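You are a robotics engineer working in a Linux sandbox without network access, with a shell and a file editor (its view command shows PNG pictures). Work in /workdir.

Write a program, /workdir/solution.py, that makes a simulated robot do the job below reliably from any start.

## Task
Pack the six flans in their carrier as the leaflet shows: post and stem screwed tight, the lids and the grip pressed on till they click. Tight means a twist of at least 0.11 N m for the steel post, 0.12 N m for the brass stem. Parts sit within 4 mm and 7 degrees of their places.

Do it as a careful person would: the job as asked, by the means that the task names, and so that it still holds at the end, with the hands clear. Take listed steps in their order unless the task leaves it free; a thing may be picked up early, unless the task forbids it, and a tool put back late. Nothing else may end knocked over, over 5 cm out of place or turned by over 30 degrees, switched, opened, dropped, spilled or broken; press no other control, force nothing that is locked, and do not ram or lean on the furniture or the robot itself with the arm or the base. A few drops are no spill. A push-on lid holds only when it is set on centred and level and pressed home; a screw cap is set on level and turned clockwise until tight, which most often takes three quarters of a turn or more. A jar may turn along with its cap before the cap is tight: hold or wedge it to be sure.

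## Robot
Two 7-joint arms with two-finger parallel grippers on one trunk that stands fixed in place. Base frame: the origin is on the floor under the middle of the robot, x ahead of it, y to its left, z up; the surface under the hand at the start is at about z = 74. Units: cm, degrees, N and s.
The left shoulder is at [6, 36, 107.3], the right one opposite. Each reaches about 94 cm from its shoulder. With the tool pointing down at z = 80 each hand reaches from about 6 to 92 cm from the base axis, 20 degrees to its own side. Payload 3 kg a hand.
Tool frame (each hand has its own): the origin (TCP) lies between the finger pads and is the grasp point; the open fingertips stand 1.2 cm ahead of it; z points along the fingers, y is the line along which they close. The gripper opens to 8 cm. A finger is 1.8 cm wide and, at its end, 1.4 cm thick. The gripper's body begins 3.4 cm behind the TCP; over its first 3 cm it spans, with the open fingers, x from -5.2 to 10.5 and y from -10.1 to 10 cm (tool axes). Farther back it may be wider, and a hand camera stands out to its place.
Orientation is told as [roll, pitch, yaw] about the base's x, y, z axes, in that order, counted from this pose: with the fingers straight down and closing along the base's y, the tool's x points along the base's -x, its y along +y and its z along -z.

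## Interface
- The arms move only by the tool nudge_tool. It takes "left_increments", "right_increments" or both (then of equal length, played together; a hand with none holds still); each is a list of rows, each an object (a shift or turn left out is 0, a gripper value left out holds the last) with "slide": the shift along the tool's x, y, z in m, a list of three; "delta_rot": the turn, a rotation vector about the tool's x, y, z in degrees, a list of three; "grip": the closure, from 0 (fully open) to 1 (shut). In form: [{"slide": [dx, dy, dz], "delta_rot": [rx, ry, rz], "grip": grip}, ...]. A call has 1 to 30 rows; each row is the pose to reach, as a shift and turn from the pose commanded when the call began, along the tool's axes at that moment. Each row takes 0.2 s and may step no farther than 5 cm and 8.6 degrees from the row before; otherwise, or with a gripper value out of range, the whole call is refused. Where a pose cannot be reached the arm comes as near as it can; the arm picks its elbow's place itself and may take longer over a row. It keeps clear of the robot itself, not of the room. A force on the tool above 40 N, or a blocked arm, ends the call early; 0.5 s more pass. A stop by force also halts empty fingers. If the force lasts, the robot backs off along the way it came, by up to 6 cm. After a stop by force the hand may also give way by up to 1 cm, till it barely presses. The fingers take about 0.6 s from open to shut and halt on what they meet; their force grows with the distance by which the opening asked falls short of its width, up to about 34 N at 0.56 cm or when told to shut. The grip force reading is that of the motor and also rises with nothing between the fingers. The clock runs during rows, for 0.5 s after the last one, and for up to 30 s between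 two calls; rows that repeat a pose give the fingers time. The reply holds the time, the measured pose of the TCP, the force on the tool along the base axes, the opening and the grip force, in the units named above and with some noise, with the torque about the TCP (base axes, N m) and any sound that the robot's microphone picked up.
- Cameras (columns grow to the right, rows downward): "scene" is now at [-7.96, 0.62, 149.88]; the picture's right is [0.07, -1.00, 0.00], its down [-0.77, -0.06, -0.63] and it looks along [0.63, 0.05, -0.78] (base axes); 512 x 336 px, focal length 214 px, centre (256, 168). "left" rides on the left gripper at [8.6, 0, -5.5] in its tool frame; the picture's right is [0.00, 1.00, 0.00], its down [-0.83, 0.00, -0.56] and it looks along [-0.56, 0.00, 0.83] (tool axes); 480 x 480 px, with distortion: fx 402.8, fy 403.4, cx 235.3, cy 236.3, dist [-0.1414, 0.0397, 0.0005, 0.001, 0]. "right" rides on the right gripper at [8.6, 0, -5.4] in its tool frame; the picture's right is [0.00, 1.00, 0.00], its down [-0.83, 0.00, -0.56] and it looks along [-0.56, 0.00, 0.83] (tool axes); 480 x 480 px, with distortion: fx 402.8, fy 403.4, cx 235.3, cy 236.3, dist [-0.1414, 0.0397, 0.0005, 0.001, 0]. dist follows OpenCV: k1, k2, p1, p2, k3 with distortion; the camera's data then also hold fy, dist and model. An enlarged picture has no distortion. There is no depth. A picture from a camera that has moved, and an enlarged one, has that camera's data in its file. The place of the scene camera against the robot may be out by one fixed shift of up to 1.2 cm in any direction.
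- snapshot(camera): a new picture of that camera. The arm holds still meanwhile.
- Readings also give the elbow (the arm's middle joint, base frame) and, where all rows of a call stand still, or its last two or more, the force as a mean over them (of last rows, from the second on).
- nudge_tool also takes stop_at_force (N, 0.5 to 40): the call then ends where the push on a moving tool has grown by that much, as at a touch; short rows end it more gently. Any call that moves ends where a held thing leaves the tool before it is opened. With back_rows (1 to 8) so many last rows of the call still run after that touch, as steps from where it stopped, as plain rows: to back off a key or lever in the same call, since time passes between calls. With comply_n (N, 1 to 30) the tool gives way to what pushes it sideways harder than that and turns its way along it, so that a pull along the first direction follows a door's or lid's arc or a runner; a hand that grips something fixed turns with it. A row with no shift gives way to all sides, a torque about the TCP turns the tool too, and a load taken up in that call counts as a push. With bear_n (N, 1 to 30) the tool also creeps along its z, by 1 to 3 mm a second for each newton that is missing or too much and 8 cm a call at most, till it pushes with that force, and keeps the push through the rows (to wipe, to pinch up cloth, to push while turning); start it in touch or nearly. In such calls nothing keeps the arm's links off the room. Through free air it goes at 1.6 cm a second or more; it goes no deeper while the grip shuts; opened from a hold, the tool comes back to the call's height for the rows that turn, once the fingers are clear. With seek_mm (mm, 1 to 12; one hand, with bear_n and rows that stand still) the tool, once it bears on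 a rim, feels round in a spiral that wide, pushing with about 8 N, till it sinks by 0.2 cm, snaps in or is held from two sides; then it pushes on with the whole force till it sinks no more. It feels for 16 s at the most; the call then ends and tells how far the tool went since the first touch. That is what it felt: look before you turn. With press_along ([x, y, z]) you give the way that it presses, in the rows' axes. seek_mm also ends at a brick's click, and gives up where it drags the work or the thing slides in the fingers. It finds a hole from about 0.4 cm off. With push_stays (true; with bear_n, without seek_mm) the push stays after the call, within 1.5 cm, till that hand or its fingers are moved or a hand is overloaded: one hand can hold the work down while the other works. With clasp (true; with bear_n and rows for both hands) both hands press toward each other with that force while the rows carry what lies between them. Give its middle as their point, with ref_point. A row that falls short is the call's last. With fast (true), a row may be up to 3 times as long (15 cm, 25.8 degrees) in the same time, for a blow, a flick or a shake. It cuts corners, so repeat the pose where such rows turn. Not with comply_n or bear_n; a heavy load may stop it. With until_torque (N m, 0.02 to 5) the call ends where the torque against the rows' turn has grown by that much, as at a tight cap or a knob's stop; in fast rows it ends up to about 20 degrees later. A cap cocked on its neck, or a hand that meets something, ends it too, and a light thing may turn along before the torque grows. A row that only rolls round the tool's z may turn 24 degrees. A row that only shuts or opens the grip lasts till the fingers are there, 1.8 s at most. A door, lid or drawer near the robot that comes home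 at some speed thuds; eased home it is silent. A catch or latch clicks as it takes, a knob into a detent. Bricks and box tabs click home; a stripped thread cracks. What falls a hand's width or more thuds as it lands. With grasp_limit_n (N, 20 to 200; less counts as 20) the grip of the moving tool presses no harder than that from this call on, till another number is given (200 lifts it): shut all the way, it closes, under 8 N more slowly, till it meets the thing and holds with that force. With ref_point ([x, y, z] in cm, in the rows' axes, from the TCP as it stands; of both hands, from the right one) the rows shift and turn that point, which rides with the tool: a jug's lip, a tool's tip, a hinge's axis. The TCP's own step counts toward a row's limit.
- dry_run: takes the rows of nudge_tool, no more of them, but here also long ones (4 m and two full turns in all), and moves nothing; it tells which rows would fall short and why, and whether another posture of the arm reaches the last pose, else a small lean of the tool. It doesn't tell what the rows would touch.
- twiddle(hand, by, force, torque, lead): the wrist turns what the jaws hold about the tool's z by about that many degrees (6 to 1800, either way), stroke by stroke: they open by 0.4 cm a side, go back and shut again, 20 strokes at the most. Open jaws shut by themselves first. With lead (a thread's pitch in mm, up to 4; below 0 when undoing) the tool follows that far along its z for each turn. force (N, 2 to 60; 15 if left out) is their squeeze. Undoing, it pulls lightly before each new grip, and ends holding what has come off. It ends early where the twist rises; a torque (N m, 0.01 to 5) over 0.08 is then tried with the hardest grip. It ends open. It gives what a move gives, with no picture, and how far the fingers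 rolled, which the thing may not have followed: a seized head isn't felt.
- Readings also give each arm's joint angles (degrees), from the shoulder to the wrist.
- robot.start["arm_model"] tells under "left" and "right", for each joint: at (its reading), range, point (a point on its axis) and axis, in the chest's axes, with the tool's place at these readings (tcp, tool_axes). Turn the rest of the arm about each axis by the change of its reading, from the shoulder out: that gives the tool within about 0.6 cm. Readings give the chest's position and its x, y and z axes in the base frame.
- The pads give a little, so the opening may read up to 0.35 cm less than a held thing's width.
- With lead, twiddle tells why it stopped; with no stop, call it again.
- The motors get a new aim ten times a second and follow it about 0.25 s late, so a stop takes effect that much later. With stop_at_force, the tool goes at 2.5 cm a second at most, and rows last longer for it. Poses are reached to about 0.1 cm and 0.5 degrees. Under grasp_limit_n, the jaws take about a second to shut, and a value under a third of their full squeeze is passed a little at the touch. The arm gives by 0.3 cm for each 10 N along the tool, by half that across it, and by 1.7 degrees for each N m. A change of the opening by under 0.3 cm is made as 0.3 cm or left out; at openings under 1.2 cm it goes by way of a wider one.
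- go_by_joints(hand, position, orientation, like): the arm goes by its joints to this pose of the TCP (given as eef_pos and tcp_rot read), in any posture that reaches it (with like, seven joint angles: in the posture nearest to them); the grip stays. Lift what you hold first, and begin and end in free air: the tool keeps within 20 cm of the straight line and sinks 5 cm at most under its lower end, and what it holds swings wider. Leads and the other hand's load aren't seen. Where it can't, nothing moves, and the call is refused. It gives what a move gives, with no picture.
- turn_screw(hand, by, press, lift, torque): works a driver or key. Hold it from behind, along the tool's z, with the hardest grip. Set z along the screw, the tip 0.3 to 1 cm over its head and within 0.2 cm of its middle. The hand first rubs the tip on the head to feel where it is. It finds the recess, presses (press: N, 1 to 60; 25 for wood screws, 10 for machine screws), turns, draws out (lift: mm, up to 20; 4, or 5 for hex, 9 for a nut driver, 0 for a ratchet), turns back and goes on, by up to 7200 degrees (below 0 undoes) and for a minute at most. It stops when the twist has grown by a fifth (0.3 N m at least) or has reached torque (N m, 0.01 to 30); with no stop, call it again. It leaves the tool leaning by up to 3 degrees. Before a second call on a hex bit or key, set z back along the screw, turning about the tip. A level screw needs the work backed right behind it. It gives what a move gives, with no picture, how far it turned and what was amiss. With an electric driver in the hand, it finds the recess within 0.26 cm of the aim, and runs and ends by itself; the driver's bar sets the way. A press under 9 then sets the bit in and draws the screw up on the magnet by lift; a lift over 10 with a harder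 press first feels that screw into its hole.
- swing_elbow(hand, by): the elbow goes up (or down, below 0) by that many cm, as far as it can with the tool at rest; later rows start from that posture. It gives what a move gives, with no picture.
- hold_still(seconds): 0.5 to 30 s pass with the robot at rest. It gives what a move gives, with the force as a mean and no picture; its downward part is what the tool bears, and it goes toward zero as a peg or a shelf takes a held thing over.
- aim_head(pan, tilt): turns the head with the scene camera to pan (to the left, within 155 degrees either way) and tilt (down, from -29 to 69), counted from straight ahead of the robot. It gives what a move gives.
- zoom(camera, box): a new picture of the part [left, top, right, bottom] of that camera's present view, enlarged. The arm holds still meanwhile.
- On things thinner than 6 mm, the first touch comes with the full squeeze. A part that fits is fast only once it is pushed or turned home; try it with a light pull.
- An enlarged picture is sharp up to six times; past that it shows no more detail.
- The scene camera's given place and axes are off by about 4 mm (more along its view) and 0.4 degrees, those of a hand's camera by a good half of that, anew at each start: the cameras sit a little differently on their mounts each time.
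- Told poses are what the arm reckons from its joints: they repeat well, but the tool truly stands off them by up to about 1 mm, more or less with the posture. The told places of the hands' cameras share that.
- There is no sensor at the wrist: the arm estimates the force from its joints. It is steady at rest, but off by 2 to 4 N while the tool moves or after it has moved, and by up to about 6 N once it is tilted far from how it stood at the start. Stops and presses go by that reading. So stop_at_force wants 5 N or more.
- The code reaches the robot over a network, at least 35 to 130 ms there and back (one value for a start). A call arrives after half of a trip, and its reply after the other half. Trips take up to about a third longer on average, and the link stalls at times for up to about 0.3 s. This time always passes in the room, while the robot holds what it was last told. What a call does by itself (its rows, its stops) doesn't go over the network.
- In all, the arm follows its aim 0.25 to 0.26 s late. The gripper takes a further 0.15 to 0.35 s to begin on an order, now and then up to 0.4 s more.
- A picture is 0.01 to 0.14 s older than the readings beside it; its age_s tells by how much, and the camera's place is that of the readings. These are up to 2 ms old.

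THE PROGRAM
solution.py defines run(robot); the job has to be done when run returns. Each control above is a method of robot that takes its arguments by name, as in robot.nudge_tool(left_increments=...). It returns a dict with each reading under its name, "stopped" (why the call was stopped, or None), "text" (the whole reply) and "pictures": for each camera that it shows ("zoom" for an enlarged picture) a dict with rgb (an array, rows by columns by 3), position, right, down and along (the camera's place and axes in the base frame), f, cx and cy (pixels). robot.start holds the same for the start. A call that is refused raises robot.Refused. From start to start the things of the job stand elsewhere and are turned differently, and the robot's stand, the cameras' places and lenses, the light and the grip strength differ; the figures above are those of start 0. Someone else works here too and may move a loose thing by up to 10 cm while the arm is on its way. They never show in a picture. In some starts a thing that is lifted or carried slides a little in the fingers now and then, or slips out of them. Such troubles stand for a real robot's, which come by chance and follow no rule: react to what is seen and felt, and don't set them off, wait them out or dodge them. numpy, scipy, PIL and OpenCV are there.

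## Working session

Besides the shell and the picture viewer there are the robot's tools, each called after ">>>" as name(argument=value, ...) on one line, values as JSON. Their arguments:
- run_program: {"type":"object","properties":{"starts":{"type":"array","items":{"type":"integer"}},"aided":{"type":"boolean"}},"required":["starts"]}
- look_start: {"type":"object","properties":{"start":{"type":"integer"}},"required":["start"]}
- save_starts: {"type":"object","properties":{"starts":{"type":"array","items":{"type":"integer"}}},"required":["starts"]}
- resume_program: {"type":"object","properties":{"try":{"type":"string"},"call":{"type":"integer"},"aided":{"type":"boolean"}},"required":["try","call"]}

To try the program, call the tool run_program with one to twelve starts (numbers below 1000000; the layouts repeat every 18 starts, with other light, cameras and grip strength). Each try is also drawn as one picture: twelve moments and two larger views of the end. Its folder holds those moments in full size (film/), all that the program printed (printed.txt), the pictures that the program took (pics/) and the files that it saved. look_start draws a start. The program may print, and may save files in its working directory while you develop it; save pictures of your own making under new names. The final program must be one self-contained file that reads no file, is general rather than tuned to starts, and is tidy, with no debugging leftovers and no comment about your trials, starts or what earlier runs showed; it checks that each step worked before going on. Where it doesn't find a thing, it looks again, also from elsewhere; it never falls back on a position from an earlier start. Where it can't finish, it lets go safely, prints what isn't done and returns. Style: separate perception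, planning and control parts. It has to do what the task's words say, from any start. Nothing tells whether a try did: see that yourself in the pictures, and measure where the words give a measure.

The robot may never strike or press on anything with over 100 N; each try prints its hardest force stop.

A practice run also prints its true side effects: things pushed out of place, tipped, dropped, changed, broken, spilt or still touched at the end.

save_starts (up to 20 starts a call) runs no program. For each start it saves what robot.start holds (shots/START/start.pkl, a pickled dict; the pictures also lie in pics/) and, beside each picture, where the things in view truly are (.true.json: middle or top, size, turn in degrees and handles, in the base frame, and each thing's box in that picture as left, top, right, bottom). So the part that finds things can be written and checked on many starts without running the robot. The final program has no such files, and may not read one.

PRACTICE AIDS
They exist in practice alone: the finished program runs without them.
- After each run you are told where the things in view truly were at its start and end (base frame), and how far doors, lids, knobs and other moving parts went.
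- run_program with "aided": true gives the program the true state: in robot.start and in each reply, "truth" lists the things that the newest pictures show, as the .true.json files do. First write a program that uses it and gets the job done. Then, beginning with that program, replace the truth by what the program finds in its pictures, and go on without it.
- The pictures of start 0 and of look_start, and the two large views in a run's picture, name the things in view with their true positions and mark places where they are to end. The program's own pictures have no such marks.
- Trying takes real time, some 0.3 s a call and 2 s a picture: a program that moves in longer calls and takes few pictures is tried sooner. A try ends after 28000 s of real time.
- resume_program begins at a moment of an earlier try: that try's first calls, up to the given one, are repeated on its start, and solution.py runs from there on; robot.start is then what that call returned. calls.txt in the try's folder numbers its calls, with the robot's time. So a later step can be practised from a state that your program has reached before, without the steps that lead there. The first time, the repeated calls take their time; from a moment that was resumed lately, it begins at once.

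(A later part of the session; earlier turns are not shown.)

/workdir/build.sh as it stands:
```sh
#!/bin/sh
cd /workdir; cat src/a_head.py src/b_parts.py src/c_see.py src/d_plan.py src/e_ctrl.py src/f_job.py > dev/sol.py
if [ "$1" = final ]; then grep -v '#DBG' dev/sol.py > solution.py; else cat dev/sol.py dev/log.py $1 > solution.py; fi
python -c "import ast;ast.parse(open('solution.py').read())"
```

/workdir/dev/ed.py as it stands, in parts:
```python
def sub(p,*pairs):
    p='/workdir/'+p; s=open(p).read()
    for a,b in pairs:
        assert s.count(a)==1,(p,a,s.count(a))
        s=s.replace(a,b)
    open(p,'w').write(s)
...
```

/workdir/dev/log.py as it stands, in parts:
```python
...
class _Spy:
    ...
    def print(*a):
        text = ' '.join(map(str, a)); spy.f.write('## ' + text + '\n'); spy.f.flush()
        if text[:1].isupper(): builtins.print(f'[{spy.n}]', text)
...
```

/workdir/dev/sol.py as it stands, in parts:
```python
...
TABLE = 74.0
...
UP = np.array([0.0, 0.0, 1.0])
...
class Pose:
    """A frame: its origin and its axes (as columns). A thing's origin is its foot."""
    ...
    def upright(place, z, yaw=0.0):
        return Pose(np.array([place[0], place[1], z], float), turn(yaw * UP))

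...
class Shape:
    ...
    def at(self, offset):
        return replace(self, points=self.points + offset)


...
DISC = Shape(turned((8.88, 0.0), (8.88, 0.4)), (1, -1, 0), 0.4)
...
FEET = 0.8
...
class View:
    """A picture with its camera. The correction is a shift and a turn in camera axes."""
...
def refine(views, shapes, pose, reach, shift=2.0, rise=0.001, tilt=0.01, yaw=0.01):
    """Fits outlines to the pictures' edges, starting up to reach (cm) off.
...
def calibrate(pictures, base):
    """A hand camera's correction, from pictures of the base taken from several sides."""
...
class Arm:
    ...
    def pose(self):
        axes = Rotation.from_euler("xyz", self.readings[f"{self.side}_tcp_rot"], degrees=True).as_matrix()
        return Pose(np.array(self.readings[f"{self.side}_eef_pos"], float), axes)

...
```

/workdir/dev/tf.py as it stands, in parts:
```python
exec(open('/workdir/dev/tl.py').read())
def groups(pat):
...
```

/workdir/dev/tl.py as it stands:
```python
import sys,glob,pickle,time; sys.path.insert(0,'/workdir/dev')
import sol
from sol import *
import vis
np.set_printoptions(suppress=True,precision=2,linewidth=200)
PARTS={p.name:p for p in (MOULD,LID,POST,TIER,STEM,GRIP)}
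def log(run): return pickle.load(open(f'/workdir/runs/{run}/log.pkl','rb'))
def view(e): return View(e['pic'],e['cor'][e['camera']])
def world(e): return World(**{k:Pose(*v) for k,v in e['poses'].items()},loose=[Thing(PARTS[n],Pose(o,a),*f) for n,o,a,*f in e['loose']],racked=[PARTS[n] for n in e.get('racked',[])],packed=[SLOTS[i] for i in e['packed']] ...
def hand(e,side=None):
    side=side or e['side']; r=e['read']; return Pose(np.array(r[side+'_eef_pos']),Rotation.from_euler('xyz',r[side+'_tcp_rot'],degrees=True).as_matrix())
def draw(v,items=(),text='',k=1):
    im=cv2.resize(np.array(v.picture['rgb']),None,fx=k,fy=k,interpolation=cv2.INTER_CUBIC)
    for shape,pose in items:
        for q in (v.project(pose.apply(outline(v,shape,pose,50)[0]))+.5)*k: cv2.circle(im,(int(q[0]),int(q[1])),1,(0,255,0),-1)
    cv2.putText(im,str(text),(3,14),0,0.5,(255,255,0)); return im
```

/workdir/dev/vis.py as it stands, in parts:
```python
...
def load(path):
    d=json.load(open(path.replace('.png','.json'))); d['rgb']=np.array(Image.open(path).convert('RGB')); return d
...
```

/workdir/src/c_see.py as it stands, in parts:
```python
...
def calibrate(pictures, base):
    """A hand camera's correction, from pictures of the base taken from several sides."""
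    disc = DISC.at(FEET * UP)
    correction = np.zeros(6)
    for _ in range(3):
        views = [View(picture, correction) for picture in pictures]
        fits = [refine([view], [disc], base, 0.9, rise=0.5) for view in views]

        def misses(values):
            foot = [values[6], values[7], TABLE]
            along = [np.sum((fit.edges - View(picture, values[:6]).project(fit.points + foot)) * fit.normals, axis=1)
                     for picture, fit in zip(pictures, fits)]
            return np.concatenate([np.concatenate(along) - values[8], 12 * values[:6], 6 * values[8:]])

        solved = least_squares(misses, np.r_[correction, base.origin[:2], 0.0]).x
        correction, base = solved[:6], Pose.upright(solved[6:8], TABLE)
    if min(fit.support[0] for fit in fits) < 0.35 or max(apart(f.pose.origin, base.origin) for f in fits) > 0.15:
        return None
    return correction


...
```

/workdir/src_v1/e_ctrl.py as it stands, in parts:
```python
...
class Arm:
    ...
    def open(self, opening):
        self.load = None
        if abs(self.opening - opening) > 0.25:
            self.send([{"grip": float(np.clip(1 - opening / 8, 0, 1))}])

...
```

>>> run_program(starts=[100,101,102,103,104,105,106,107,108,109,110,111])

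```text
start 100: the program ran to its end; ended at 99 s after 42 calls; force stops 0; side effects: none; picture: runs/022_start100/film.png
truly, at the start (base frame, cm): flan carrier base middle [44.1, 9.0, 75.4], turned -33.0 degrees; upper flan tier middle [69.5, 22.8, 75.2], turned -87.0 degrees; filled flan mould middle [63.6, -25.4, 76.3], turned 63.0 degrees; filled flan mould middle [58.5, -35.5, 76.3], turned 13.0 degrees; filled flan mould middle [62.9, -45.2, 76.3], turned 48.0 degrees; filled flan mould middle [47.4, -35.2, 76.3], turned 109.0 degrees; filled flan mould middle [65.5, -8.8, 76.3], turned -39.0 degrees; filled flan mould middle [39.9, -13.3, 76.3], turned -25.0 degrees; steel post middle [76.1, -13.1, 79.6], turned -84.0 degrees; brass stem middle [76.7, -19.5, 78.1], turned -84.0 degrees; wooden grip middle [67.6, -16.2, 75.6], turned -177.0 degrees; white flan lid middle [52.0, 47.5, 75.1], turned -13.0 degrees; white flan lid middle [53.7, 30.6, 75.1], turned -69.0 degrees; white flan lid middle [37.3, 29.6, 75.1], turned 16.0 degrees; white flan lid middle [63.3, 46.4, 75.1], turned 110.0 degrees; white flan lid middle [86.4, 31.6, 75.1], turned 68.0 degrees
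truly, at the end (base frame, cm): flan carrier base middle [44.1, 9.0, 75.4], turned -33.0 degrees; upper flan tier middle [69.5, 22.8, 75.2], turned -87.0 degrees; filled flan mould middle [63.6, -25.4, 76.3], turned 63.0 degrees; filled flan mould middle [58.5, -35.5, 76.3], turned 13.0 degrees; filled flan mould middle [62.9, -45.2, 76.3], turned 48.0 degrees; filled flan mould middle [47.4, -35.2, 76.3], turned 109.0 degrees; filled flan mould middle [65.5, -8.8, 76.3], turned -39.0 degrees; filled flan mould middle [39.9, -13.3, 76.3], turned -25.0 degrees; steel post middle [76.1, -13.1, 79.6], turned -84.0 degrees; brass stem middle [76.7, -19.5, 78.1], turned -84.0 degrees; wooden grip middle [67.6, -16.2, 75.6], turned -177.0 degrees; white flan lid middle [52.0, 47.5, 75.1], turned -13.0 degrees; white flan lid middle [53.7, 30.6, 75.1], turned -69.0 degrees; white flan lid middle [37.3, 29.6, 75.1], turned 16.0 degrees; white flan lid middle [63.3, 46.4, 75.1], turned 110.0 degrees; white flan lid middle [86.4, 31.6, 75.1], turned 68.0 degrees
Giving up: the right camera's pictures of the base don't agree. Not done: flan mould, flan mould, flan mould, lid, lid, lid, steel post, upper tier, flan mould, flan mould, flan mould, lid, lid, lid, brass stem, wooden grip.

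start 101: the program ran to its end; ended at 799 s after 374 calls; force stops 0; side effects: none; picture: runs/022_start101/film.png
truly, at the start (base frame, cm): flan carrier base middle [65.0, -5.0, 75.4], turned -90.0 degrees; upper flan tier middle [72.5, 16.4, 75.2], turned -91.0 degrees; filled flan mould middle [49.7, -17.9, 76.3], turned 71.0 degrees; filled flan mould middle [88.6, -36.6, 76.3], turned -62.0 degrees; filled flan mould middle [66.5, -47.6, 76.3], turned 81.0 degrees; filled flan mould middle [58.2, -24.3, 76.3], turned 97.0 degrees; filled flan mould middle [50.1, -7.6, 76.3], turned 109.0 degrees; filled flan mould middle [58.0, -36.5, 76.3], turned -109.0 degrees; steel post middle [75.1, -27.4, 79.6], turned -102.0 degrees; brass stem middle [73.8, -33.7, 78.1], turned -102.0 degrees; wooden grip middle [79.6, -13.6, 75.6], turned -61.0 degrees; white flan lid middle [49.3, 6.4, 75.1], turned -145.0 degrees; white flan lid middle [55.9, 17.7, 75.1], turned -4.0 degrees; white flan lid middle [39.7, 28.5, 75.1], turned -70.0 degrees; white flan lid middle [55.3, 34.2, 75.1], turned -84.0 degrees; white flan lid middle [77.4, -43.0, 75.1], turned 80.0 degrees
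truly, at the end (base frame, cm): flan carrier base middle [64.9, -5.0, 75.4], turned -90.0 degrees; upper flan tier middle [64.9, -5.0, 83.6], turned -92.0 degrees; filled flan mould middle [62.1, -0.1, 77.5], turned 71.0 degrees; filled flan mould middle [62.2, -0.1, 85.1], turned 8.0 degrees; filled flan mould middle [70.5, -5.1, 77.5], turned 71.0 degrees; filled flan mould middle [62.0, -9.9, 85.1], turned 96.0 degrees; filled flan mould middle [62.1, -10.0, 77.5], turned 110.0 degrees; filled flan mould middle [70.5, -5.1, 85.1], turned -120.0 degrees; steel post middle [64.9, -5.0, 80.8], turned -120.0 degrees; brass stem middle [64.9, -5.0, 88.5], turned -136.0 degrees; wooden grip middle [64.9, -5.0, 92.6], turned -52.0 degrees; white flan lid middle [62.1, -0.1, 80.4], turned -145.0 degrees; white flan lid middle [62.0, -9.9, 88.0], turned -5.0 degrees; white flan lid middle [62.2, -0.1, 88.0], turned -71.0 degrees; white flan lid middle [70.5, -5.1, 88.0], turned -84.0 degrees; white flan lid middle [62.1, -10.0, 80.4], turned 82.0 degrees
The six flans are packed.

start 102: the program ran to its end; ended at 842 s after 387 calls; force stops 0; side effects: none; picture: runs/022_start102/film.png
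truly, at the start (base frame, cm): flan carrier base middle [60.0, 5.0, 75.4], turned -90.0 degrees; upper flan tier middle [67.4, 27.8, 75.2], turned 95.0 degrees; filled flan mould middle [55.1, -33.5, 76.3], turned 128.0 degrees; filled flan mould middle [55.3, -17.5, 76.3], turned 82.0 degrees; filled flan mould middle [34.6, -16.9, 76.3], turned 83.0 degrees; filled flan mould middle [64.8, -13.4, 76.3], turned 16.0 degrees; filled flan mould middle [74.6, 5.9, 76.3], turned 67.0 degrees; filled flan mould middle [69.5, -26.9, 76.3], turned -17.0 degrees; steel post middle [75.7, -10.4, 79.6], turned -85.0 degrees; brass stem middle [76.3, -16.8, 78.1], turned -85.0 degrees; wooden grip middle [82.6, 35.7, 75.6], turned -145.0 degrees; white flan lid middle [45.1, -2.4, 75.1], turned 91.0 degrees; white flan lid middle [36.4, 36.2, 75.1], turned -104.0 degrees; white flan lid middle [37.4, 21.0, 75.1], turned 108.0 degrees; white flan lid middle [50.8, 43.7, 75.1], turned 173.0 degrees; white flan lid middle [79.2, 45.9, 75.1], turned 134.0 degrees
truly, at the end (base frame, cm): flan carrier base middle [60.0, 5.0, 75.4], turned -90.0 degrees; upper flan tier middle [60.0, 5.0, 83.6], turned 149.0 degrees; filled flan mould middle [57.2, 10.0, 85.1], turned 179.0 degrees; filled flan mould middle [57.2, 0.3, 85.1], turned 82.0 degrees; filled flan mould middle [57.1, 10.0, 77.5], turned 116.0 degrees; filled flan mould middle [57.2, 0.1, 77.5], turned 16.0 degrees; filled flan mould middle [65.8, 5.0, 77.5], turned 68.0 degrees; filled flan mould middle [65.6, 4.9, 85.1], turned -39.0 degrees; steel post middle [60.0, 5.0, 80.8], turned -59.0 degrees; brass stem middle [60.0, 5.0, 88.5], turned -139.0 degrees; wooden grip middle [60.0, 5.0, 92.6], turned -148.0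 degrees; white flan lid middle [57.2, 0.1, 80.4], turned 96.0 degrees; white flan lid middle [57.2, 0.3, 88.0], turned -102.0 degrees; white flan lid middle [57.2, 10.0, 88.0], turned 110.0 degrees; white flan lid middle [57.1, 10.0, 80.4], turned -179.0 degrees; white flan lid middle [65.6, 4.9, 88.0], turned 133.0 degrees
Setback: the lid isn't where it was.
The six flans are packed.

start 103: the program ran to its end; ended at 846 s after 380 calls; force stops 0; side effects: none; picture: runs/022_start103/film.png
truly, at the start (base frame, cm): flan carrier base middle [62.1, -4.6, 75.4], turned -3.0 degrees; upper flan tier middle [70.4, 18.6, 75.2], turned -96.0 degrees; filled flan mould middle [45.3, -23.8, 76.3], turned -162.0 degrees; filled flan mould middle [32.4, -27.9, 76.3], turned -150.0 degrees; filled flan mould middle [52.3, -37.8, 76.3], turned 161.0 degrees; filled flan mould middle [62.0, -32.6, 76.3], turned 41.0 degrees; filled flan mould middle [62.7, -20.1, 76.3], turned -177.0 degrees; filled flan mould middle [73.0, -40.0, 76.3], turned -35.0 degrees; steel post middle [76.5, -19.6, 79.6], turned -95.0 degrees; brass stem middle [75.9, -26.0, 78.1], turned -95.0 degrees; wooden grip middle [56.0, 10.8, 75.6], turned 155.0 degrees; white flan lid middle [45.6, 4.5, 75.1], turned -176.0 degrees; white flan lid middle [34.2, 8.7, 75.1], turned -27.0 degrees; white flan lid middle [47.3, 20.9, 75.1], turned -74.0 degrees; white flan lid middle [49.5, 34.5, 75.1], turned 6.0 degrees; white flan lid middle [67.7, 42.0, 75.1], turned 146.0 degrees
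truly, at the end (base frame, cm): flan carrier base middle [62.1, -4.7, 75.4], turned -4.0 degrees; upper flan tier middle [62.0, -4.6, 83.6], turned -126.0 degrees; filled flan mould middle [57.0, -7.1, 77.5], turned -176.0 degrees; filled flan mould middle [62.6, 1.0, 85.1], turned 153.0 degrees; filled flan mould middle [56.9, -6.9, 85.1], turned 155.0 degrees; filled flan mould middle [66.6, -7.9, 85.1], turned -15.0 degrees; filled flan mould middle [66.8, -8.0, 77.5], turned -121.0 degrees; filled flan mould middle [62.6, 0.9, 77.5], turned -9.0 degrees; steel post middle [62.1, -4.7, 80.8], turned -95.0 degrees; brass stem middle [62.1, -4.7, 88.5], turned -112.0 degrees; wooden grip middle [62.1, -4.7, 92.6], turned 160.0 degrees; white flan lid middle [57.0, -7.1, 80.4], turned 179.0 degrees; white flan lid middle [56.9, -6.9, 88.0], turned -33.0 degrees; white flan lid middle [66.6, -7.9, 88.0], turned -78.0 degrees; white flan lid middle [62.6, 1.0, 88.0], turned 1.0 degrees; white flan lid middle [66.8, -8.0, 80.4], turned -133.0 degrees
Setback: the lid isn't under the fingers.
The six flans are packed.

start 104: the program ran to its end; ended at 857 s after 420 calls; force stops 0; side effects: none; picture: runs/022_start104/film.png
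truly, at the start (base frame, cm): flan carrier base middle [64.0, -13.8, 75.4], turned -89.0 degrees; upper flan tier middle [74.3, 11.9, 75.2], turned -74.0 degrees; filled flan mould middle [59.4, -50.1, 76.3], turned 167.0 degrees; filled flan mould middle [37.9, -34.4, 76.3], turned -178.0 degrees; filled flan mould middle [77.0, -50.3, 76.3], turned 27.0 degrees; filled flan mould middle [49.3, -23.9, 76.3], turned -9.0 degrees; filled flan mould middle [61.4, -27.9, 76.3], turned -74.0 degrees; filled flan mould middle [69.7, -31.7, 76.3], turned -171.0 degrees; steel post middle [78.8, -17.5, 79.6], turned -84.0 degrees; brass stem middle [79.5, -23.8, 78.1], turned -84.0 degrees; wooden grip middle [79.1, -9.5, 75.6], turned -25.0 degrees; white flan lid middle [54.2, 11.6, 75.1], turned 100.0 degrees; white flan lid middle [45.3, -7.0, 75.1], turned 38.0 degrees; white flan lid middle [38.9, 15.1, 75.1], turned -148.0 degrees; white flan lid middle [80.5, 30.0, 75.1], turned 5.0 degrees; white flan lid middle [70.9, 32.1, 75.1], turned -66.0 degrees
truly, at the end (base frame, cm): flan carrier base middle [63.9, -13.9, 75.4], turned -89.0 degrees; upper flan tier middle [64.0, -13.8, 83.6], turned -90.0 degrees; filled flan mould middle [61.2, -18.7, 85.1], turned 167.0 degrees; filled flan mould middle [61.2, -8.8, 85.1], turned -178.0 degrees; filled flan mould middle [69.6, -13.7, 85.1], turned 24.0 degrees; filled flan mould middle [61.1, -9.0, 77.5], turned 22.0 degrees; filled flan mould middle [61.3, -18.9, 77.5], turned -93.0 degrees; steel post middle [63.9, -13.9, 80.8], turned -59.0 degrees; brass stem middle [63.9, -13.9, 88.5], turned -76.0 degrees; wooden grip middle [63.9, -13.9, 92.6], turned -5.0 degrees; white flan lid middle [61.2, -8.8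, 88.0], turned 99.0 degrees; white flan lid middle [61.1, -9.0, 80.4], turned 39.0 degrees; white flan lid middle [61.3, -18.9, 80.4], turned -148.0 degrees; white flan lid middle [69.6, -13.7, 88.0], turned -14.0 degrees; white flan lid middle [61.2, -18.7, 88.0], turned -45.0 degrees
Setback: the lid isn't under the fingers.
Setback: the flan mould slipped out of the fingers.
The six flans are packed.

start 105: the program ran to its end; ended at 774 s after 365 calls; force stops 0; side effects: none; picture: runs/022_start105/film.png
truly, at the start (base frame, cm): flan carrier base middle [61.3, 10.7, 75.4], turned -92.0 degrees; upper flan tier middle [70.4, 33.2, 75.2], turned -87.0 degrees; filled flan mould middle [55.0, -11.8, 76.3], turned 159.0 degrees; filled flan mould middle [42.2, 6.1, 76.3], turned 50.0 degrees; filled flan mould middle [47.1, -20.2, 76.3], turned -94.0 degrees; filled flan mould middle [65.5, -8.2, 76.3], turned -39.0 degrees; filled flan mould middle [44.4, -5.0, 76.3], turned 25.0 degrees; filled flan mould middle [58.7, -27.2, 76.3], turned -159.0 degrees; steel post middle [76.2, 4.4, 79.6], turned -84.0 degrees; brass stem middle [76.9, -2.0, 78.1], turned -84.0 degrees; wooden grip middle [75.7, 18.6, 75.6], turned 68.0 degrees; white flan lid middle [43.8, 21.6, 75.1], turned 3.0 degrees; white flan lid middle [54.3, 28.2, 75.1], turned 35.0 degrees; white flan lid middle [33.4, 37.6, 75.1], turned -61.0 degrees; white flan lid middle [87.7, 42.9, 75.1], turned 67.0 degrees; white flan lid middle [71.4, -24.3, 75.1], turned 143.0 degrees
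truly, at the end (base frame, cm): flan carrier base middle [61.2, 10.7, 75.4], turned -93.0 degrees; upper flan tier middle [61.2, 10.7, 83.6], turned -91.0 degrees; filled flan mould middle [66.8, 10.5, 85.1], turned 116.0 degrees; filled flan mould middle [58.7, 15.7, 77.5], turned 48.0 degrees; filled flan mould middle [58.6, 15.6, 85.1], turned -66.0 degrees; filled flan mould middle [58.0, 6.0, 77.5], turned -32.0 degrees; filled flan mould middle [58.3, 5.9, 85.1], turned 23.0 degrees; filled flan mould middle [67.0, 10.3, 77.5], turned 158.0 degrees; steel post middle [61.2, 10.7, 80.8], turned -64.0 degrees; brass stem middle [61.2, 10.7, 88.5], turned -72.0 degrees; wooden grip middle [61.2, 10.7, 92.6], turned 70.0 degrees; white flan lid middle [58.6, 15.6, 88.0], turned 2.0 degrees; white flan lid middle [58.3, 5.9, 88.0], turned -38.0 degrees; white flan lid middle [66.8, 10.5, 88.0], turned 68.0 degrees; white flan lid middle [58.0, 6.0, 80.4], turned 138.0 degrees
The six flans are packed.

start 106: the program ran to its end; ended at 857 s after 415 calls; force stops 0; side effects: none; picture: runs/022_start106/film.png
truly, at the start (base frame, cm): flan carrier base middle [65.0, -5.0, 75.4], turned -90.0 degrees; upper flan tier middle [73.9, 14.9, 75.2], turned -93.0 degrees; filled flan mould middle [47.9, -7.1, 76.3], turned -81.0 degrees; filled flan mould middle [53.9, -19.7, 76.3], turned 118.0 degrees; filled flan mould middle [89.2, -38.0, 76.3], turned 7.0 degrees; filled flan mould middle [81.4, -37.4, 76.3], turned -4.0 degrees; filled flan mould middle [64.7, -28.0, 76.3], turned 44.0 degrees; filled flan mould middle [77.7, -49.8, 76.3], turned -58.0 degrees; steel post middle [81.8, -17.1, 79.6], turned -89.0 degrees; brass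 stem middle [81.9, -23.5, 78.1], turned -89.0 degrees; wooden grip middle [78.3, -9.0, 75.6], turned 107.0 degrees; white flan lid middle [49.7, 3.4, 75.1], turned 177.0 degrees; white flan lid middle [50.1, 35.8, 75.1], turned 13.0 degrees; white flan lid middle [52.6, 18.3, 75.1], turned -48.0 degrees; white flan lid middle [67.6, 33.1, 75.1], turned 13.0 degrees; white flan lid middle [88.9, 29.6, 75.1], turned 72.0 degrees
truly, at the end (base frame, cm): flan carrier base middle [65.0, -5.0, 75.4], turned -90.0 degrees; upper flan tier middle [65.0, -4.9, 83.6], turned -90.0 degrees; filled flan mould middle [62.3, -0.1, 77.5], turned -71.0 degrees; filled flan mould middle [62.3, -9.8, 77.5], turned 117.0 degrees; filled flan mould middle [62.3, 0.0, 85.1], turned 95.0 degrees; filled flan mould middle [62.1, -9.7, 85.1], turned 47.0 degrees; filled flan mould middle [70.6, -5.0, 85.1], turned -59.0 degrees; steel post middle [65.0, -5.0, 80.8], turned -60.0 degrees; brass stem middle [65.0, -5.0, 88.5], turned -80.0 degrees; wooden grip middle [65.0, -5.0, 92.6], turned 107.0 degrees; white flan lid middle [62.3, -0.1, 80.4], turned 177.0 degrees; white flan lid middle [70.6, -5.0, 88.0], turned 13.0 degrees; white flan lid middle [62.3, 0.0, 88.0], turned -50.0 degrees; white flan lid middle [62.1, -9.7, 88.0], turned 64.0 degrees; white flan lid middle [62.3, -9.8, 80.4], turned 147.0 degrees
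Setback: the lid didn't click.
The six flans are packed.

start 107: the program ran to its end; ended at 813 s after 385 calls; force stops 0; side effects: none; picture: runs/022_start107/film.png
truly, at the start (base frame, cm): flan carrier base middle [48.7, -10.2, 75.4], turned 174.0 degrees; upper flan tier middle [68.7, 11.8, 75.2], turned -88.0 degrees; filled flan mould middle [36.3, -37.1, 76.3], turned 174.0 degrees; filled flan mould middle [57.5, -39.8, 76.3], turned -68.0 degrees; filled flan mould middle [62.0, -49.2, 76.3], turned -12.0 degrees; filled flan mould middle [62.1, -30.8, 76.3], turned -111.0 degrees; filled flan mould middle [48.8, -50.5, 76.3], turned -154.0 degrees; filled flan mould middle [45.8, -26.7, 76.3], turned 112.0 degrees; steel post middle [76.8, -14.5, 79.6], turned -90.0 degrees; brass stem middle [76.8, -20.9, 78.1], turned -90.0 degrees; wooden grip middle [66.4, -11.6, 75.6], turned -97.0 degrees; white flan lid middle [41.8, 6.5, 75.1], turned -4.0 degrees; white flan lid middle [53.1, 9.1, 75.1], turned -94.0 degrees; white flan lid middle [44.5, 21.8, 75.1], turned -128.0 degrees; white flan lid middle [54.9, 30.8, 75.1], turned -155.0 degrees; white flan lid middle [66.6, 35.8, 75.1], turned -135.0 degrees
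truly, at the end (base frame, cm): flan carrier base middle [48.7, -10.2, 75.4], turned 174.0 degrees; upper flan tier middle [48.7, -10.2, 83.6], turned -65.0 degrees; filled flan mould middle [44.0, -6.8, 77.5], turned 167.0 degrees; filled flan mould middle [44.0, -7.0, 85.1], turned -125.0 degrees; filled flan mould middle [53.8, -7.9, 85.1], turned -17.0 degrees; filled flan mould middle [48.0, -15.8, 85.1], turned -122.0 degrees; steel post middle [48.7, -10.2, 80.8], turned -96.0 degrees; brass stem middle [48.7, -10.2, 88.5], turned -105.0 degrees; wooden grip middle [48.7, -10.2, 92.6], turned -93.0 degrees; white flan lid middle [44.0, -6.8, 80.4], turned 0.0 degrees; white flan lid middle [44.0, -7.0, 88.0], turned -125.0 degrees; white flan lid middle [48.0, -15.8, 88.0], turned -154.0 degrees; white flan lid middle [53.8, -7.9, 88.0], turned -130.0 degrees
Setback: the flan mould isn't where it was.
The six flans are packed.

start 108: the program ran to its end; ended at 886 s after 415 calls; force stops 0; side effects: none; picture: runs/022_start108/film.png
truly, at the start (base frame, cm): flan carrier base middle [52.5, 4.3, 75.4], turned 171.0 degrees; upper flan tier middle [68.9, 29.9, 75.2], turned -79.0 degrees; filled flan mould middle [53.5, -10.5, 76.3], turned -90.0 degrees; filled flan mould middle [43.9, -39.1, 76.3], turned -36.0 degrees; filled flan mould middle [63.7, -38.5, 76.3], turned 34.0 degrees; filled flan mould middle [34.7, -3.6, 76.3], turned -173.0 degrees; filled flan mould middle [75.3, -31.6, 76.3], turned 128.0 degrees; filled flan mould middle [62.8, -17.8, 76.3], turned -30.0 degrees; steel post middle [73.6, -5.9, 79.6], turned -82.0 degrees; brass stem middle [74.5, -12.3, 78.1], turned -82.0 degrees; wooden grip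 middle [66.4, 3.4, 75.6], turned 94.0 degrees; white flan lid middle [53.1, 30.0, 75.1], turned -88.0 degrees; white flan lid middle [40.6, 40.2, 75.1], turned -11.0 degrees; white flan lid middle [52.9, 42.6, 75.1], turned -98.0 degrees; white flan lid middle [36.2, 14.3, 75.1], turned 139.0 degrees; white flan lid middle [66.2, 50.0, 75.1], turned -43.0 degrees
truly, at the end (base frame, cm): flan carrier base middle [52.4, 4.3, 75.4], turned 171.0 degrees; upper flan tier middle [52.4, 4.4, 83.6], turned -71.0 degrees; filled flan mould middle [51.5, -1.2, 77.5], turned -88.0 degrees; filled flan mould middle [51.3, -1.1, 85.1], turned -40.0 degrees; filled flan mould middle [48.1, 8.0, 85.1], turned -26.0 degrees; filled flan mould middle [48.1, 7.8, 77.5], turned -151.0 degrees; filled flan mould middle [57.6, 6.2, 85.1], turned -41.0 degrees; steel post middle [52.4, 4.3, 80.8], turned -99.0 degrees; brass stem middle [52.4, 4.3, 88.5], turned -119.0 degrees; wooden grip middle [52.4, 4.3, 92.6], turned 34.0 degrees; white flan lid middle [51.3, -1.1, 88.0], turned -92.0 degrees; white flan lid middle [48.1, 8.0, 88.0], turned -11.0 degrees; white flan lid middle [57.6, 6.2, 88.0], turned -97.0 degrees; white flan lid middle [48.1, 7.8, 80.4], turned 141.0 degrees; white flan lid middle [51.5, -1.2, 80.4], turned -87.0 degrees
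Setback: the upper tier slipped out of the fingers.
Setback: the flan mould slipped out of the fingers.
The six flans are packed.

start 109: the program ran to its end; ended at 761 s after 354 calls; force stops 0; side effects: none; picture: runs/022_start109/film.png
truly, at the start (base frame, cm): flan carrier base middle [60.1, -6.0, 75.4], turned 4.0 degrees; upper flan tier middle [69.0, 21.5, 75.2], turned -90.0 degrees; filled flan mould middle [51.1, -24.4, 76.3], turned -70.0 degrees; filled flan mould middle [47.7, -35.7, 76.3], turned -5.0 degrees; filled flan mould middle [65.1, -20.4, 76.3], turned -84.0 degrees; filled flan mould middle [38.3, -13.7, 76.3], turned -101.0 degrees; filled flan mould middle [56.7, -34.1, 76.3], turned -118.0 degrees; filled flan mould middle [79.5, -41.3, 76.3], turned -57.0 degrees; steel post middle [74.1, -17.6, 79.6], turned -83.0 degrees; brass stem middle [74.9, -24.0, 78.1], turned -83.0 degrees; wooden grip middle [40.2, -3.4, 75.6], turned 81.0 degrees; white flan lid middle [38.4, 38.1, 75.1], turned 2.0 degrees; white flan lid middle [50.4, 15.3, 75.1], turned 67.0 degrees; white flan lid middle [71.1, 48.4, 75.1], turned -160.0 degrees; white flan lid middle [45.2, 28.0, 75.1], turned -22.0 degrees; white flan lid middle [83.3, 36.4, 75.1], turned -33.0 degrees
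truly, at the end (base frame, cm): flan carrier base middle [59.8, -5.6, 75.4], turned 1.0 degrees; upper flan tier middle [59.7, -5.6, 83.6], turned -121.0 degrees; filled flan mould middle [55.0, -8.5, 77.5], turned -78.0 degrees; filled flan mould middle [54.9, -8.3, 85.1], turned -3.0 degrees; filled flan mould middle [64.8, -8.4, 77.5], turned -113.0 degrees; filled flan mould middle [59.8, 0.0, 77.5], turned -99.0 degrees; filled flan mould middle [59.7, 0.1, 85.1], turned -97.0 degrees; filled flan mould middle [64.6, -8.4, 85.1], turned -100.0 degrees; steel post middle [59.8, -5.6, 80.8], turned -90.0 degrees; brass stem middle [59.8, -5.6, 88.5], turned -106.0 degrees; wooden grip middle [59.8, -5.6, 92.6], turned 75.0 degrees; white flan lid middle [55.0, -8.5, 80.4], turned 3.0 degrees; white flan lid middle [54.9, -8.3, 88.0], turned 66.0 degrees; white flan lid middle [59.7, 0.1, 88.0], turned -19.0 degrees; white flan lid middle [64.6, -8.4, 88.0], turned -34.0 degrees; white flan lid middle [64.8, -8.4, 80.4], turned 175.0 degrees
The six flans are packed.

start 110: the program ran to its end; ended at 781 s after 368 calls; force stops 0; side effects: none; picture: runs/022_start110/film.png
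truly, at the start (base frame, cm): flan carrier base middle [58.8, -1.3, 75.4], turned -83.0 degrees; upper flan tier middle [69.0, 21.5, 75.2], turned -90.0 degrees; filled flan mould middle [40.9, -2.5, 76.3], turned -97.0 degrees; filled flan mould middle [65.3, -22.3, 76.3], turned 98.0 degrees; filled flan mould middle [44.8, -17.0, 76.3], turned -75.0 degrees; filled flan mould middle [84.7, -20.7, 76.3], turned -76.0 degrees; filled flan mould middle [74.4, 3.9, 76.3], turned -170.0 degrees; filled flan mould middle [69.4, -42.4, 76.3], turned -6.0 degrees; steel post middle [75.6, -12.0, 79.6], turned -90.0 degrees; brass stem middle [75.6, -18.4, 78.1], turned -90.0 degrees; wooden grip middle [53.6, -15.5, 75.6], turned 67.0 degrees; white flan lid middle [40.1, 8.7, 75.1], turned -104.0 degrees; white flan lid middle [49.3, 23.4, 75.1], turned 80.0 degrees; white flan lid middle [32.7, 21.5, 75.1], turned -152.0 degrees; white flan lid middle [67.5, 40.5, 75.1], turned -161.0 degrees; white flan lid middle [83.6, 40.2, 75.1], turned -34.0 degrees
truly, at the end (base frame, cm): flan carrier base middle [58.7, -1.4, 75.4], turned -83.0 degrees; upper flan tier middle [58.7, -1.3, 83.6], turned -85.0 degrees; filled flan mould middle [55.4, 3.2, 77.5], turned -91.0 degrees; filled flan mould middle [64.3, -0.8, 85.1], turned 73.0 degrees; filled flan mould middle [56.4, -6.5, 77.5], turned -78.0 degrees; filled flan mould middle [55.5, 3.4, 85.1], turned -70.0 degrees; filled flan mould middle [64.4, -0.8, 77.5], turned -173.0 degrees; filled flan mould middle [56.4, -6.4, 85.1], turned 1.0 degrees; steel post middle [58.7, -1.4, 80.8], turned -114.0 degrees; brass stem middle [58.7, -1.4, 88.5], turned -131.0 degrees; wooden grip middle [58.7, -1.4, 92.6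], turned 63.0 degrees; white flan lid middle [55.4, 3.2, 80.4], turned -107.0 degrees; white flan lid middle [55.5, 3.4, 88.0], turned 74.0 degrees; white flan lid middle [56.4, -6.4, 88.0], turned -146.0 degrees; white flan lid middle [64.3, -0.8, 88.0], turned -163.0 degrees; white flan lid middle [56.4, -6.5, 80.4], turned 139.0 degrees
The six flans are packed.

start 111: the program ran to its end; ended at 910 s after 438 calls; force stops 1, the hardest at 40 N; side effects: none; picture: runs/022_start111/film.png
truly, at the start (base frame, cm): flan carrier base middle [54.6, -5.1, 75.4], turned -94.0 degrees; upper flan tier middle [69.7, 16.5, 75.2], turned -90.0 degrees; filled flan mould middle [69.9, -4.1, 76.3], turned 39.0 degrees; filled flan mould middle [40.5, -25.9, 76.3], turned -144.0 degrees; filled flan mould middle [68.4, -20.7, 76.3], turned -164.0 degrees; filled flan mould middle [78.1, -47.4, 76.3], turned 72.0 degrees; filled flan mould middle [88.9, -33.5, 76.3], turned -25.0 degrees; filled flan mould middle [57.0, -29.7, 76.3], turned -120.0 degrees; steel post middle [77.0, -20.3, 79.6], turned -91.0 degrees; brass stem middle [76.9, -26.7, 78.1], turned -91.0 degrees; wooden grip middle [74.3, -12.0, 75.6], turned 173.0 degrees; white flan lid middle [41.5, 13.2, 75.1], turned -51.0 degrees; white flan lid middle [48.1, 23.3, 75.1], turned -161.0 degrees; white flan lid middle [63.5, 32.7, 75.1], turned -149.0 degrees; white flan lid middle [41.6, 36.9, 75.1], turned -124.0 degrees; white flan lid middle [78.8, 37.4, 75.1], turned -148.0 degrees
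truly, at the end (base frame, cm): flan carrier base middle [54.5, -5.2, 75.4], turned -95.0 degrees; upper flan tier middle [54.5, -5.2, 83.6], turned -95.0 degrees; filled flan mould middle [51.4, -9.9, 77.5], turned -149.0 degrees; filled flan mould middle [52.1, -0.1, 77.5], turned 142.0 degrees; filled flan mould middle [60.1, -5.6, 85.1], turned 123.0 degrees; filled flan mould middle [52.1, 0.0, 85.1], turned 51.0 degrees; filled flan mould middle [51.3, -9.9, 85.1], turned -124.0 degrees; steel post middle [54.5, -5.2, 80.8], turned -64.0 degrees; brass stem middle [54.5, -5.2, 88.5], turned -82.0 degrees; wooden grip middle [54.5, -5.2, 92.6], turned 180.0 degrees; white flan lid middle [52.1, -0.1, 80.4], turned -66.0 degrees; white flan lid middle [51.3, -9.9, 88.0], turned -165.0 degrees; white flan lid middle [60.1, -5.6, 88.0], turned -153.0 degrees; white flan lid middle [52.1, 0.0, 88.0], turned -124.0 degrees; white flan lid middle [51.4, -9.9, 80.4], turned 99.0 degrees
Setback: the flan mould slipped out of the fingers.
Setback: the wooden grip didn't click.
The six flans are packed.
```

```bash
cd /workdir && ls runs/022_start100 runs/022_start100/pics | head -70 | tr '\n' ' '; head -5 runs/022_start100/calls.txt | cut -c1-250; cat runs/022_start100/pics/$(ls runs/022_start100/pics | grep right.json | tail -1)
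```

```text
runs/022_start100: calls.txt film film.png pics printed.txt solution.py  runs/022_start100/pics: 000_left.json 000_left.png 000_right.json 000_right.png 000_scene.json 000_scene.png 005_scene.json 005_scene.png 006_zoom.json 006_zoom.png 007_zoom.json 007_zoom.png 010_left.json 010_left.png 012_left.json 012_left.png 015_left.json 015_left.png 017_left.json 017_left.png 023_right.json 023_right.png 025_right.json 025_right.png 028_right.json 028_right.png 032_right.json 032_right.png 035_right.json 035_right.png 037_right.json 037_right.png 041_right.json 041_right.png 044_right.json 044_right.png 046_right.json 046_right.png 1 2.2 s nudge_tool
2 4.1 s nudge_tool
3 5.2 s aim_head
4 5.3 s snapshot
5 5.4 s zoom
{"position": [52.03, 12.36, 97.43], "right": [0.4107, -0.9117, -0.003], "down": [-0.7523, -0.3408, 0.5638], "along": [-0.5151, -0.2293, -0.8259], "f": 402.8, "cx": 235.3, "cy": 236.3, "fy": 403.4, "dist": [-0.1414, 0.0397, 0.0005, 0.001, 0], "model": "radial", "age_s": 0.032}
```

```bash
cd /workdir && cat > dev/t12.py <<'EOF'
exec(open('dev/tl.py').read())
import json
def pic(f):
    d=json.load(open(f[:-4]+'.json')); d['rgb']=cv2.imread(f)[...,::-1].copy(); return d
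if __name__=='__main__':
  F=sorted(glob.glob('runs/022_start100/pics/0[2-4]*_right.png'))
  base=Pose.upright((44.1,9.0),TABLE); ims=[]
  for i in range(0,9,3):
    P=[pic(f) for f in F[i:i+3]]
    for p in P:
        v=View(p,np.zeros(6)); fit=refine([v],[DISC.at(FEET*UP)],base,0.9,rise=0.5); print(fit.pose.origin,fit.support,fit.in_view)
        ims.append(cv2.resize(draw(v,[(DISC.at(FEET*UP),fit.pose)]),(360,360)))
    print(calibrate(P,base))
  cv2.imwrite('/tmp/e.png',np.vstack([np.hstack(ims[i:i+3]) for i in (0,6)])[...,::-1])
EOF
python dev/t12.py
```

```text
[43.87  8.9  74.21] [0.73] [0.81]
[44.22  8.81 74.25] [0.72] [0.79]
[44.18  9.15 74.22] [0.66] [0.8]
[ 0.12  0.03  0.28  0.02  0.01 -0.01]
[43.88  8.9  74.2 ] [0.68] [0.78]
[44.21  8.81 74.25] [0.76] [0.79]
[44.19  9.19 74.22] [0.68] [0.79]
[ 0.14  0.01  0.27 -0.02 -0.02 -0.03]
[43.88  8.93 74.2 ] [0.7] [0.78]
[44.2   8.83 74.27] [0.73] [0.78]
[44.19  9.15 74.23] [0.67] [0.78]
[ 0.12  0.01  0.27 -0.02 -0.02 -0.03]
```

View /tmp/e.png

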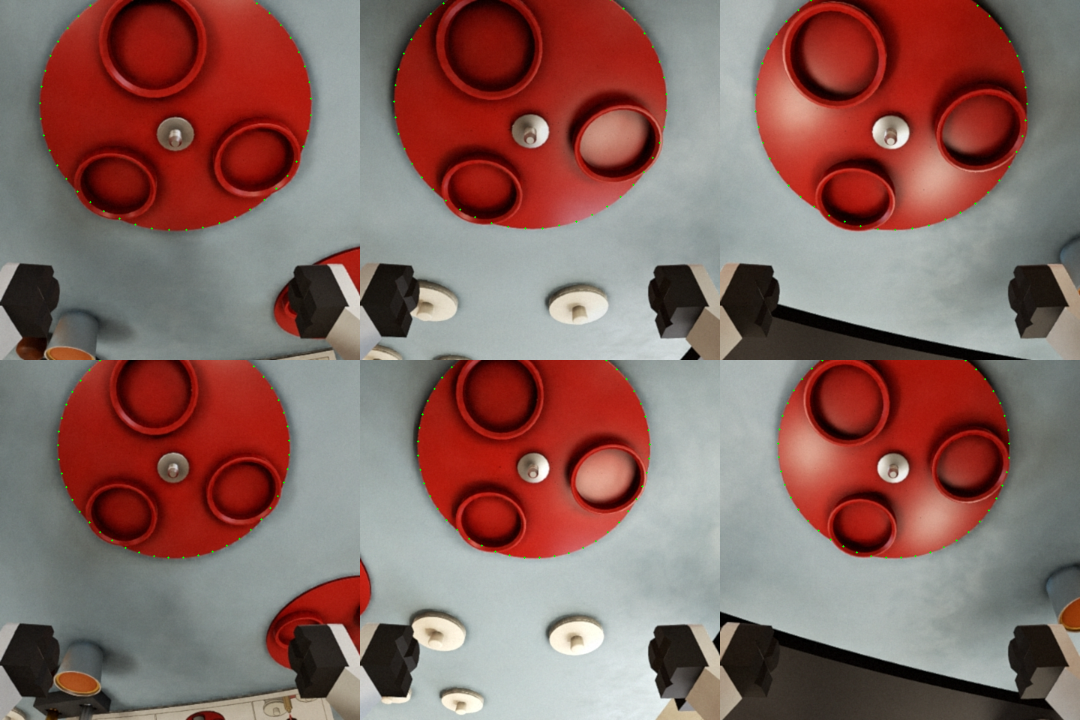

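```bash
cd /workdir && python - <<'EOF'
__name__='x'
exec(open('dev/t12.py').read())
F=sorted(glob.glob('runs/022_start100/pics/0[2-4]*_right.png'))
for yaw in (0,10,30,45,57,-57): print(yaw,calibrate([pic(f) for f in F[:3]],Pose.upright((44.1,9.0),TABLE,yaw)))
EOF
cat > /tmp/e1.py <<'EOF'
import sys; sys.path.insert(0,'/workdir/dev')
from ed import *
sub('src/c_see.py',
("    correction = np.zeros(6)\n    for _ in range(3):","    correction, base = np.zeros(6), Pose(base.origin)\n    for _ in range(3):"))
EOF
python /tmp/e1.py && ./build.sh
```

```text
0 [ 0.12  0.03  0.28  0.02  0.01 -0.01]
10 [ 0.12  0.03  0.28  0.02  0.01 -0.01]
30 [ 0.12  0.03  0.28  0.02  0.01 -0.01]
45 None
57 None
-57 None
```

>>> run_program(starts=[100,106,111], aided=true)

```text
start 100: the program ran to its end; ended at 770 s after 351 calls; force stops 0; side effects: none; picture: runs/023_start100/film.png
truly, at the start (base frame, cm): flan carrier base middle [44.1, 9.0, 75.4], turned -33.0 degrees; upper flan tier middle [69.5, 22.8, 75.2], turned -87.0 degrees; filled flan mould middle [63.6, -25.4, 76.3], turned 63.0 degrees; filled flan mould middle [58.5, -35.5, 76.3], turned 13.0 degrees; filled flan mould middle [62.9, -45.2, 76.3], turned 48.0 degrees; filled flan mould middle [47.4, -35.2, 76.3], turned 109.0 degrees; filled flan mould middle [65.5, -8.8, 76.3], turned -39.0 degrees; filled flan mould middle [39.9, -13.3, 76.3], turned -25.0 degrees; steel post middle [76.1, -13.1, 79.6], turned -84.0 degrees; brass stem middle [76.7, -19.5, 78.1], turned -84.0 degrees; wooden grip middle [67.6, -16.2, 75.6], turned -177.0 degrees; white flan lid middle [52.0, 47.5, 75.1], turned -13.0 degrees; white flan lid middle [53.7, 30.6, 75.1], turned -69.0 degrees; white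 flan lid middle [37.3, 29.6, 75.1], turned 16.0 degrees; white flan lid middle [63.3, 46.4, 75.1], turned 110.0 degrees; white flan lid middle [86.4, 31.6, 75.1], turned 68.0 degrees
truly, at the end (base frame, cm): flan carrier base middle [44.0, 9.0, 75.4], turned -32.0 degrees; upper flan tier middle [44.0, 9.1, 83.6], turned -31.0 degrees; filled flan mould middle [46.7, 4.1, 77.5], turned 99.0 degrees; filled flan mould middle [47.0, 13.8, 85.1], turned 11.0 degrees; filled flan mould middle [46.7, 4.1, 85.1], turned 75.0 degrees; filled flan mould middle [38.4, 9.2, 85.1], turned 77.0 degrees; filled flan mould middle [47.1, 13.8, 77.5], turned -61.0 degrees; filled flan mould middle [38.4, 9.3, 77.5], turned -87.0 degrees; steel post middle [44.0, 9.0, 80.8], turned -122.0 degrees; brass stem middle [44.0, 9.0, 88.5], turned -96.0 degrees; wooden grip middle [44.0, 9.0, 92.6], turned -179.0 degrees; white flan lid middle [38.4, 9.2, 88.0], turned -17.0 degrees; white flan lid middle [47.0, 13.8, 88.0], turned -71.0 degrees; white flan lid middle [38.4, 9.3, 80.4], turned 12.0 degrees; white flan lid middle [46.7, 4.1, 88.0], turned 65.0 degrees; white flan lid middle [46.7, 4.1, 80.4], turned 109.0 degrees
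[25] Unwind
[143 t224.5] SLID white flan lid [-0.19 -0.01 -1.09  0.41] -> [-0.14 -0.02 -1.06  0.1 ]
[188] Seek upper tier 0.03
[320 t619.1] SLID brass stem [ 0.01  0.06 -1.89  0.01] -> [ 0.16 -0.03 -1.8   0.36]
[320] Seek brass stem 0.43
[348] The six flans are packed.
packed 16 cpu 24

start 106: the program ran to its end; ended at 781 s after 373 calls; force stops 0; side effects: none; picture: runs/023_start106/film.png
truly, at the start (base frame, cm): flan carrier base middle [65.0, -5.0, 75.4], turned -90.0 degrees; upper flan tier middle [73.9, 14.9, 75.2], turned -93.0 degrees; filled flan mould middle [47.9, -7.1, 76.3], turned -81.0 degrees; filled flan mould middle [53.9, -19.7, 76.3], turned 118.0 degrees; filled flan mould middle [89.2, -38.0, 76.3], turned 7.0 degrees; filled flan mould middle [81.4, -37.4, 76.3], turned -4.0 degrees; filled flan mould middle [64.7, -28.0, 76.3], turned 44.0 degrees; filled flan mould middle [77.7, -49.8, 76.3], turned -58.0 degrees; steel post middle [81.8, -17.1, 79.6], turned -89.0 degrees; brass stem middle [81.9, -23.5, 78.1], turned -89.0 degrees; wooden grip middle [78.3, -9.0, 75.6], turned 107.0 degrees; white flan lid middle [49.7, 3.4, 75.1], turned 177.0 degrees; white flan lid middle [50.1, 35.8, 75.1], turned 13.0 degrees; white flan lid middle [52.6, 18.3, 75.1], turned -48.0 degrees; white flan lid middle [67.6, 33.1, 75.1], turned 13.0 degrees; white flan lid middle [88.9, 29.6, 75.1], turned 72.0 degrees
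truly, at the end (base frame, cm): flan carrier base middle [65.0, -5.1, 75.4], turned -91.0 degrees; upper flan tier middle [65.0, -5.0, 83.6], turned -91.0 degrees; filled flan mould middle [62.3, -0.1, 77.5], turned -72.0 degrees; filled flan mould middle [62.1, -9.9, 77.5], turned 117.0 degrees; filled flan mould middle [62.2, 0.1, 85.1], turned 96.0 degrees; filled flan mould middle [70.6, -5.1, 77.5], turned -14.0 degrees; filled flan mould middle [62.1, -9.8, 85.1], turned 43.0 degrees; filled flan mould middle [70.6, -5.1, 85.1], turned -58.0 degrees; steel post middle [65.0, -5.1, 80.8], turned -60.0 degrees; brass stem middle [65.0, -5.1, 88.5], turned -78.0 degrees; wooden grip middle [65.0, -5.1, 92.6], turned 106.0 degrees; white flan lid middle [62.3, -0.1, 80.4], turned 176.0 degrees; white flan lid middle [70.6, -5.1, 88.0], turned 15.0 degrees; white flan lid middle [62.2, 0.1, 88.0], turned -49.0 degrees; white flan lid middle [62.1, -9.8, 88.0], turned 51.0 degrees; white flan lid middle [62.1, -9.9, 80.4], turned 146.0 degrees
[204] Seek upper tier 0.05
[277 t533.1] SLID white flan lid [-0.07 -0.04 -0.99  0.06] -> [-0.1   0.   -1.07  0.32]
[320] Skew -2.4
[366] Seek wooden grip 0.03
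[370] The six flans are packed.
packed 16 cpu 26

start 111: the program ran to its end; ended at 963 s after 450 calls; force stops 0; side effects: none; picture: runs/023_start111/film.png
truly, at the start (base frame, cm): flan carrier base middle [54.6, -5.1, 75.4], turned -94.0 degrees; upper flan tier middle [69.7, 16.5, 75.2], turned -90.0 degrees; filled flan mould middle [69.9, -4.1, 76.3], turned 39.0 degrees; filled flan mould middle [40.5, -25.9, 76.3], turned -144.0 degrees; filled flan mould middle [68.4, -20.7, 76.3], turned -164.0 degrees; filled flan mould middle [78.1, -47.4, 76.3], turned 72.0 degrees; filled flan mould middle [88.9, -33.5, 76.3], turned -25.0 degrees; filled flan mould middle [57.0, -29.7, 76.3], turned -120.0 degrees; steel post middle [77.0, -20.3, 79.6], turned -91.0 degrees; brass stem middle [76.9, -26.7, 78.1], turned -91.0 degrees; wooden grip middle [74.3, -12.0, 75.6], turned 173.0 degrees; white flan lid middle [41.5, 13.2, 75.1], turned -51.0 degrees; white flan lid middle [48.1, 23.3, 75.1], turned -161.0 degrees; white flan lid middle [63.5, 32.7, 75.1], turned -149.0 degrees; white flan lid middle [41.6, 36.9, 75.1], turned -124.0 degrees; white flan lid middle [78.8, 37.4, 75.1], turned -148.0 degrees
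truly, at the end (base frame, cm): flan carrier base middle [54.6, -5.3, 75.4], turned -96.0 degrees; upper flan tier middle [54.7, -5.3, 83.6], turned -96.0 degrees; filled flan mould middle [51.3, -9.8, 77.5], turned -150.0 degrees; filled flan mould middle [52.3, -0.2, 77.5], turned 151.0 degrees; filled flan mould middle [60.2, -5.9, 85.1], turned 38.0 degrees; filled flan mould middle [52.5, 0.0, 85.1], turned 38.0 degrees; filled flan mould middle [51.3, -9.8, 85.1], turned -123.0 degrees; steel post middle [54.6, -5.3, 80.8], turned -67.0 degrees; brass stem middle [54.6, -5.3, 88.5], turned -86.0 degrees; wooden grip middle [54.6, -5.3, 92.6], turned -14.0 degrees; white flan lid middle [52.5, 0.0, 88.0], turned -57.0 degrees; white flan lid middle [51.3, -9.8, 88.0], turned -156.0 degrees; white flan lid middle [60.2, -5.9, 88.0], turned -156.0 degrees; white flan lid middle [52.3, -0.2, 80.4], turned -130.0 degrees; white flan lid middle [51.3, -9.8, 80.4], turned 96.0 degrees
[24] Unwind
[193] Seek upper tier 0.02
[225] Setback: the flan mould slipped out of the fingers.
[236] Fallen flan mould [ 69.3 -32.7  76.2] 8 0.84 unrest -0.4
[337] Skew -2.8
[346] Skew -1.9
[371] Seek brass stem 0.52
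[390 t827.0] MOVED wooden grip by>=8.4 to [68.6, -5.8, 75.8] yaw93.0 tilt85
[390] Setback: the wooden grip slipped out of the fingers.
[391 t828.2] MOVED wooden grip by>=1.2 to [69.5, -5.0, 75.8] yaw56.0 tilt90
[402] Fallen wooden grip [69.4 -5.  75.8] 90 0.91 unrest 0.0
[408] Righting 21 right [ 70.   -5.4  76.2 143.8 -25. ] 58
[414 t883.4] SLID wooden grip [ 0.49  0.06 -0.64  6.52] -> [ 0.14  0.08 -1.23  6.49]
[415 t889.7] SLID wooden grip [ 0.14  0.08 -1.23  6.49] -> [ 0.3  -0.05 -1.2   5.08]
[427] Fallen wooden grip [ 56.4 -29.2  75.8] 2 0.96 unrest 0.1
[443] Seek wooden grip 0.0
[447] The six flans are packed.
packed 16 cpu 67
```

```bash
cd /workdir && python - <<'EOF'
for r in ('022_start106','022_start111'):
    L=[l.split() for l in open(f'runs/{r}/calls.txt')]
    # runs of >=8 nudges
    i=0
    while i<len(L):
        j=i
        while j<len(L) and L[j][3]=='nudge_tool': j+=1
        if j-i>=9: print(r,L[i][0],L[j-1][0],[round(float(L[k][1])-float(L[k-1][1]),1) for k in range(i,j)], [l[4:] for l in L[i:j] if l[4:]])
        i=j+1
EOF
```

```text
022_start106 315 331 [0.8, 2.0, 1.8, 1.7, 1.8, 1.8, 1.7, 0.8, 6.3, 0.7, 4.4, 1.0, 1.1, 1.0, 1.4, 4.8, 1.4] []
022_start111 149 157 [0.8, 0.7, 2.0, 1.7, 1.8, 1.7, 2.0, 0.9, 2.2] []
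022_start111 390 407 [0.8, 0.8, 2.5, 1.7, 1.8, 1.8, 1.8, 1.7, 0.9, 4.1, 0.7, 2.1, 3.4, 1.1, 1.2, 0.9, 1.3, 6.0] []
```

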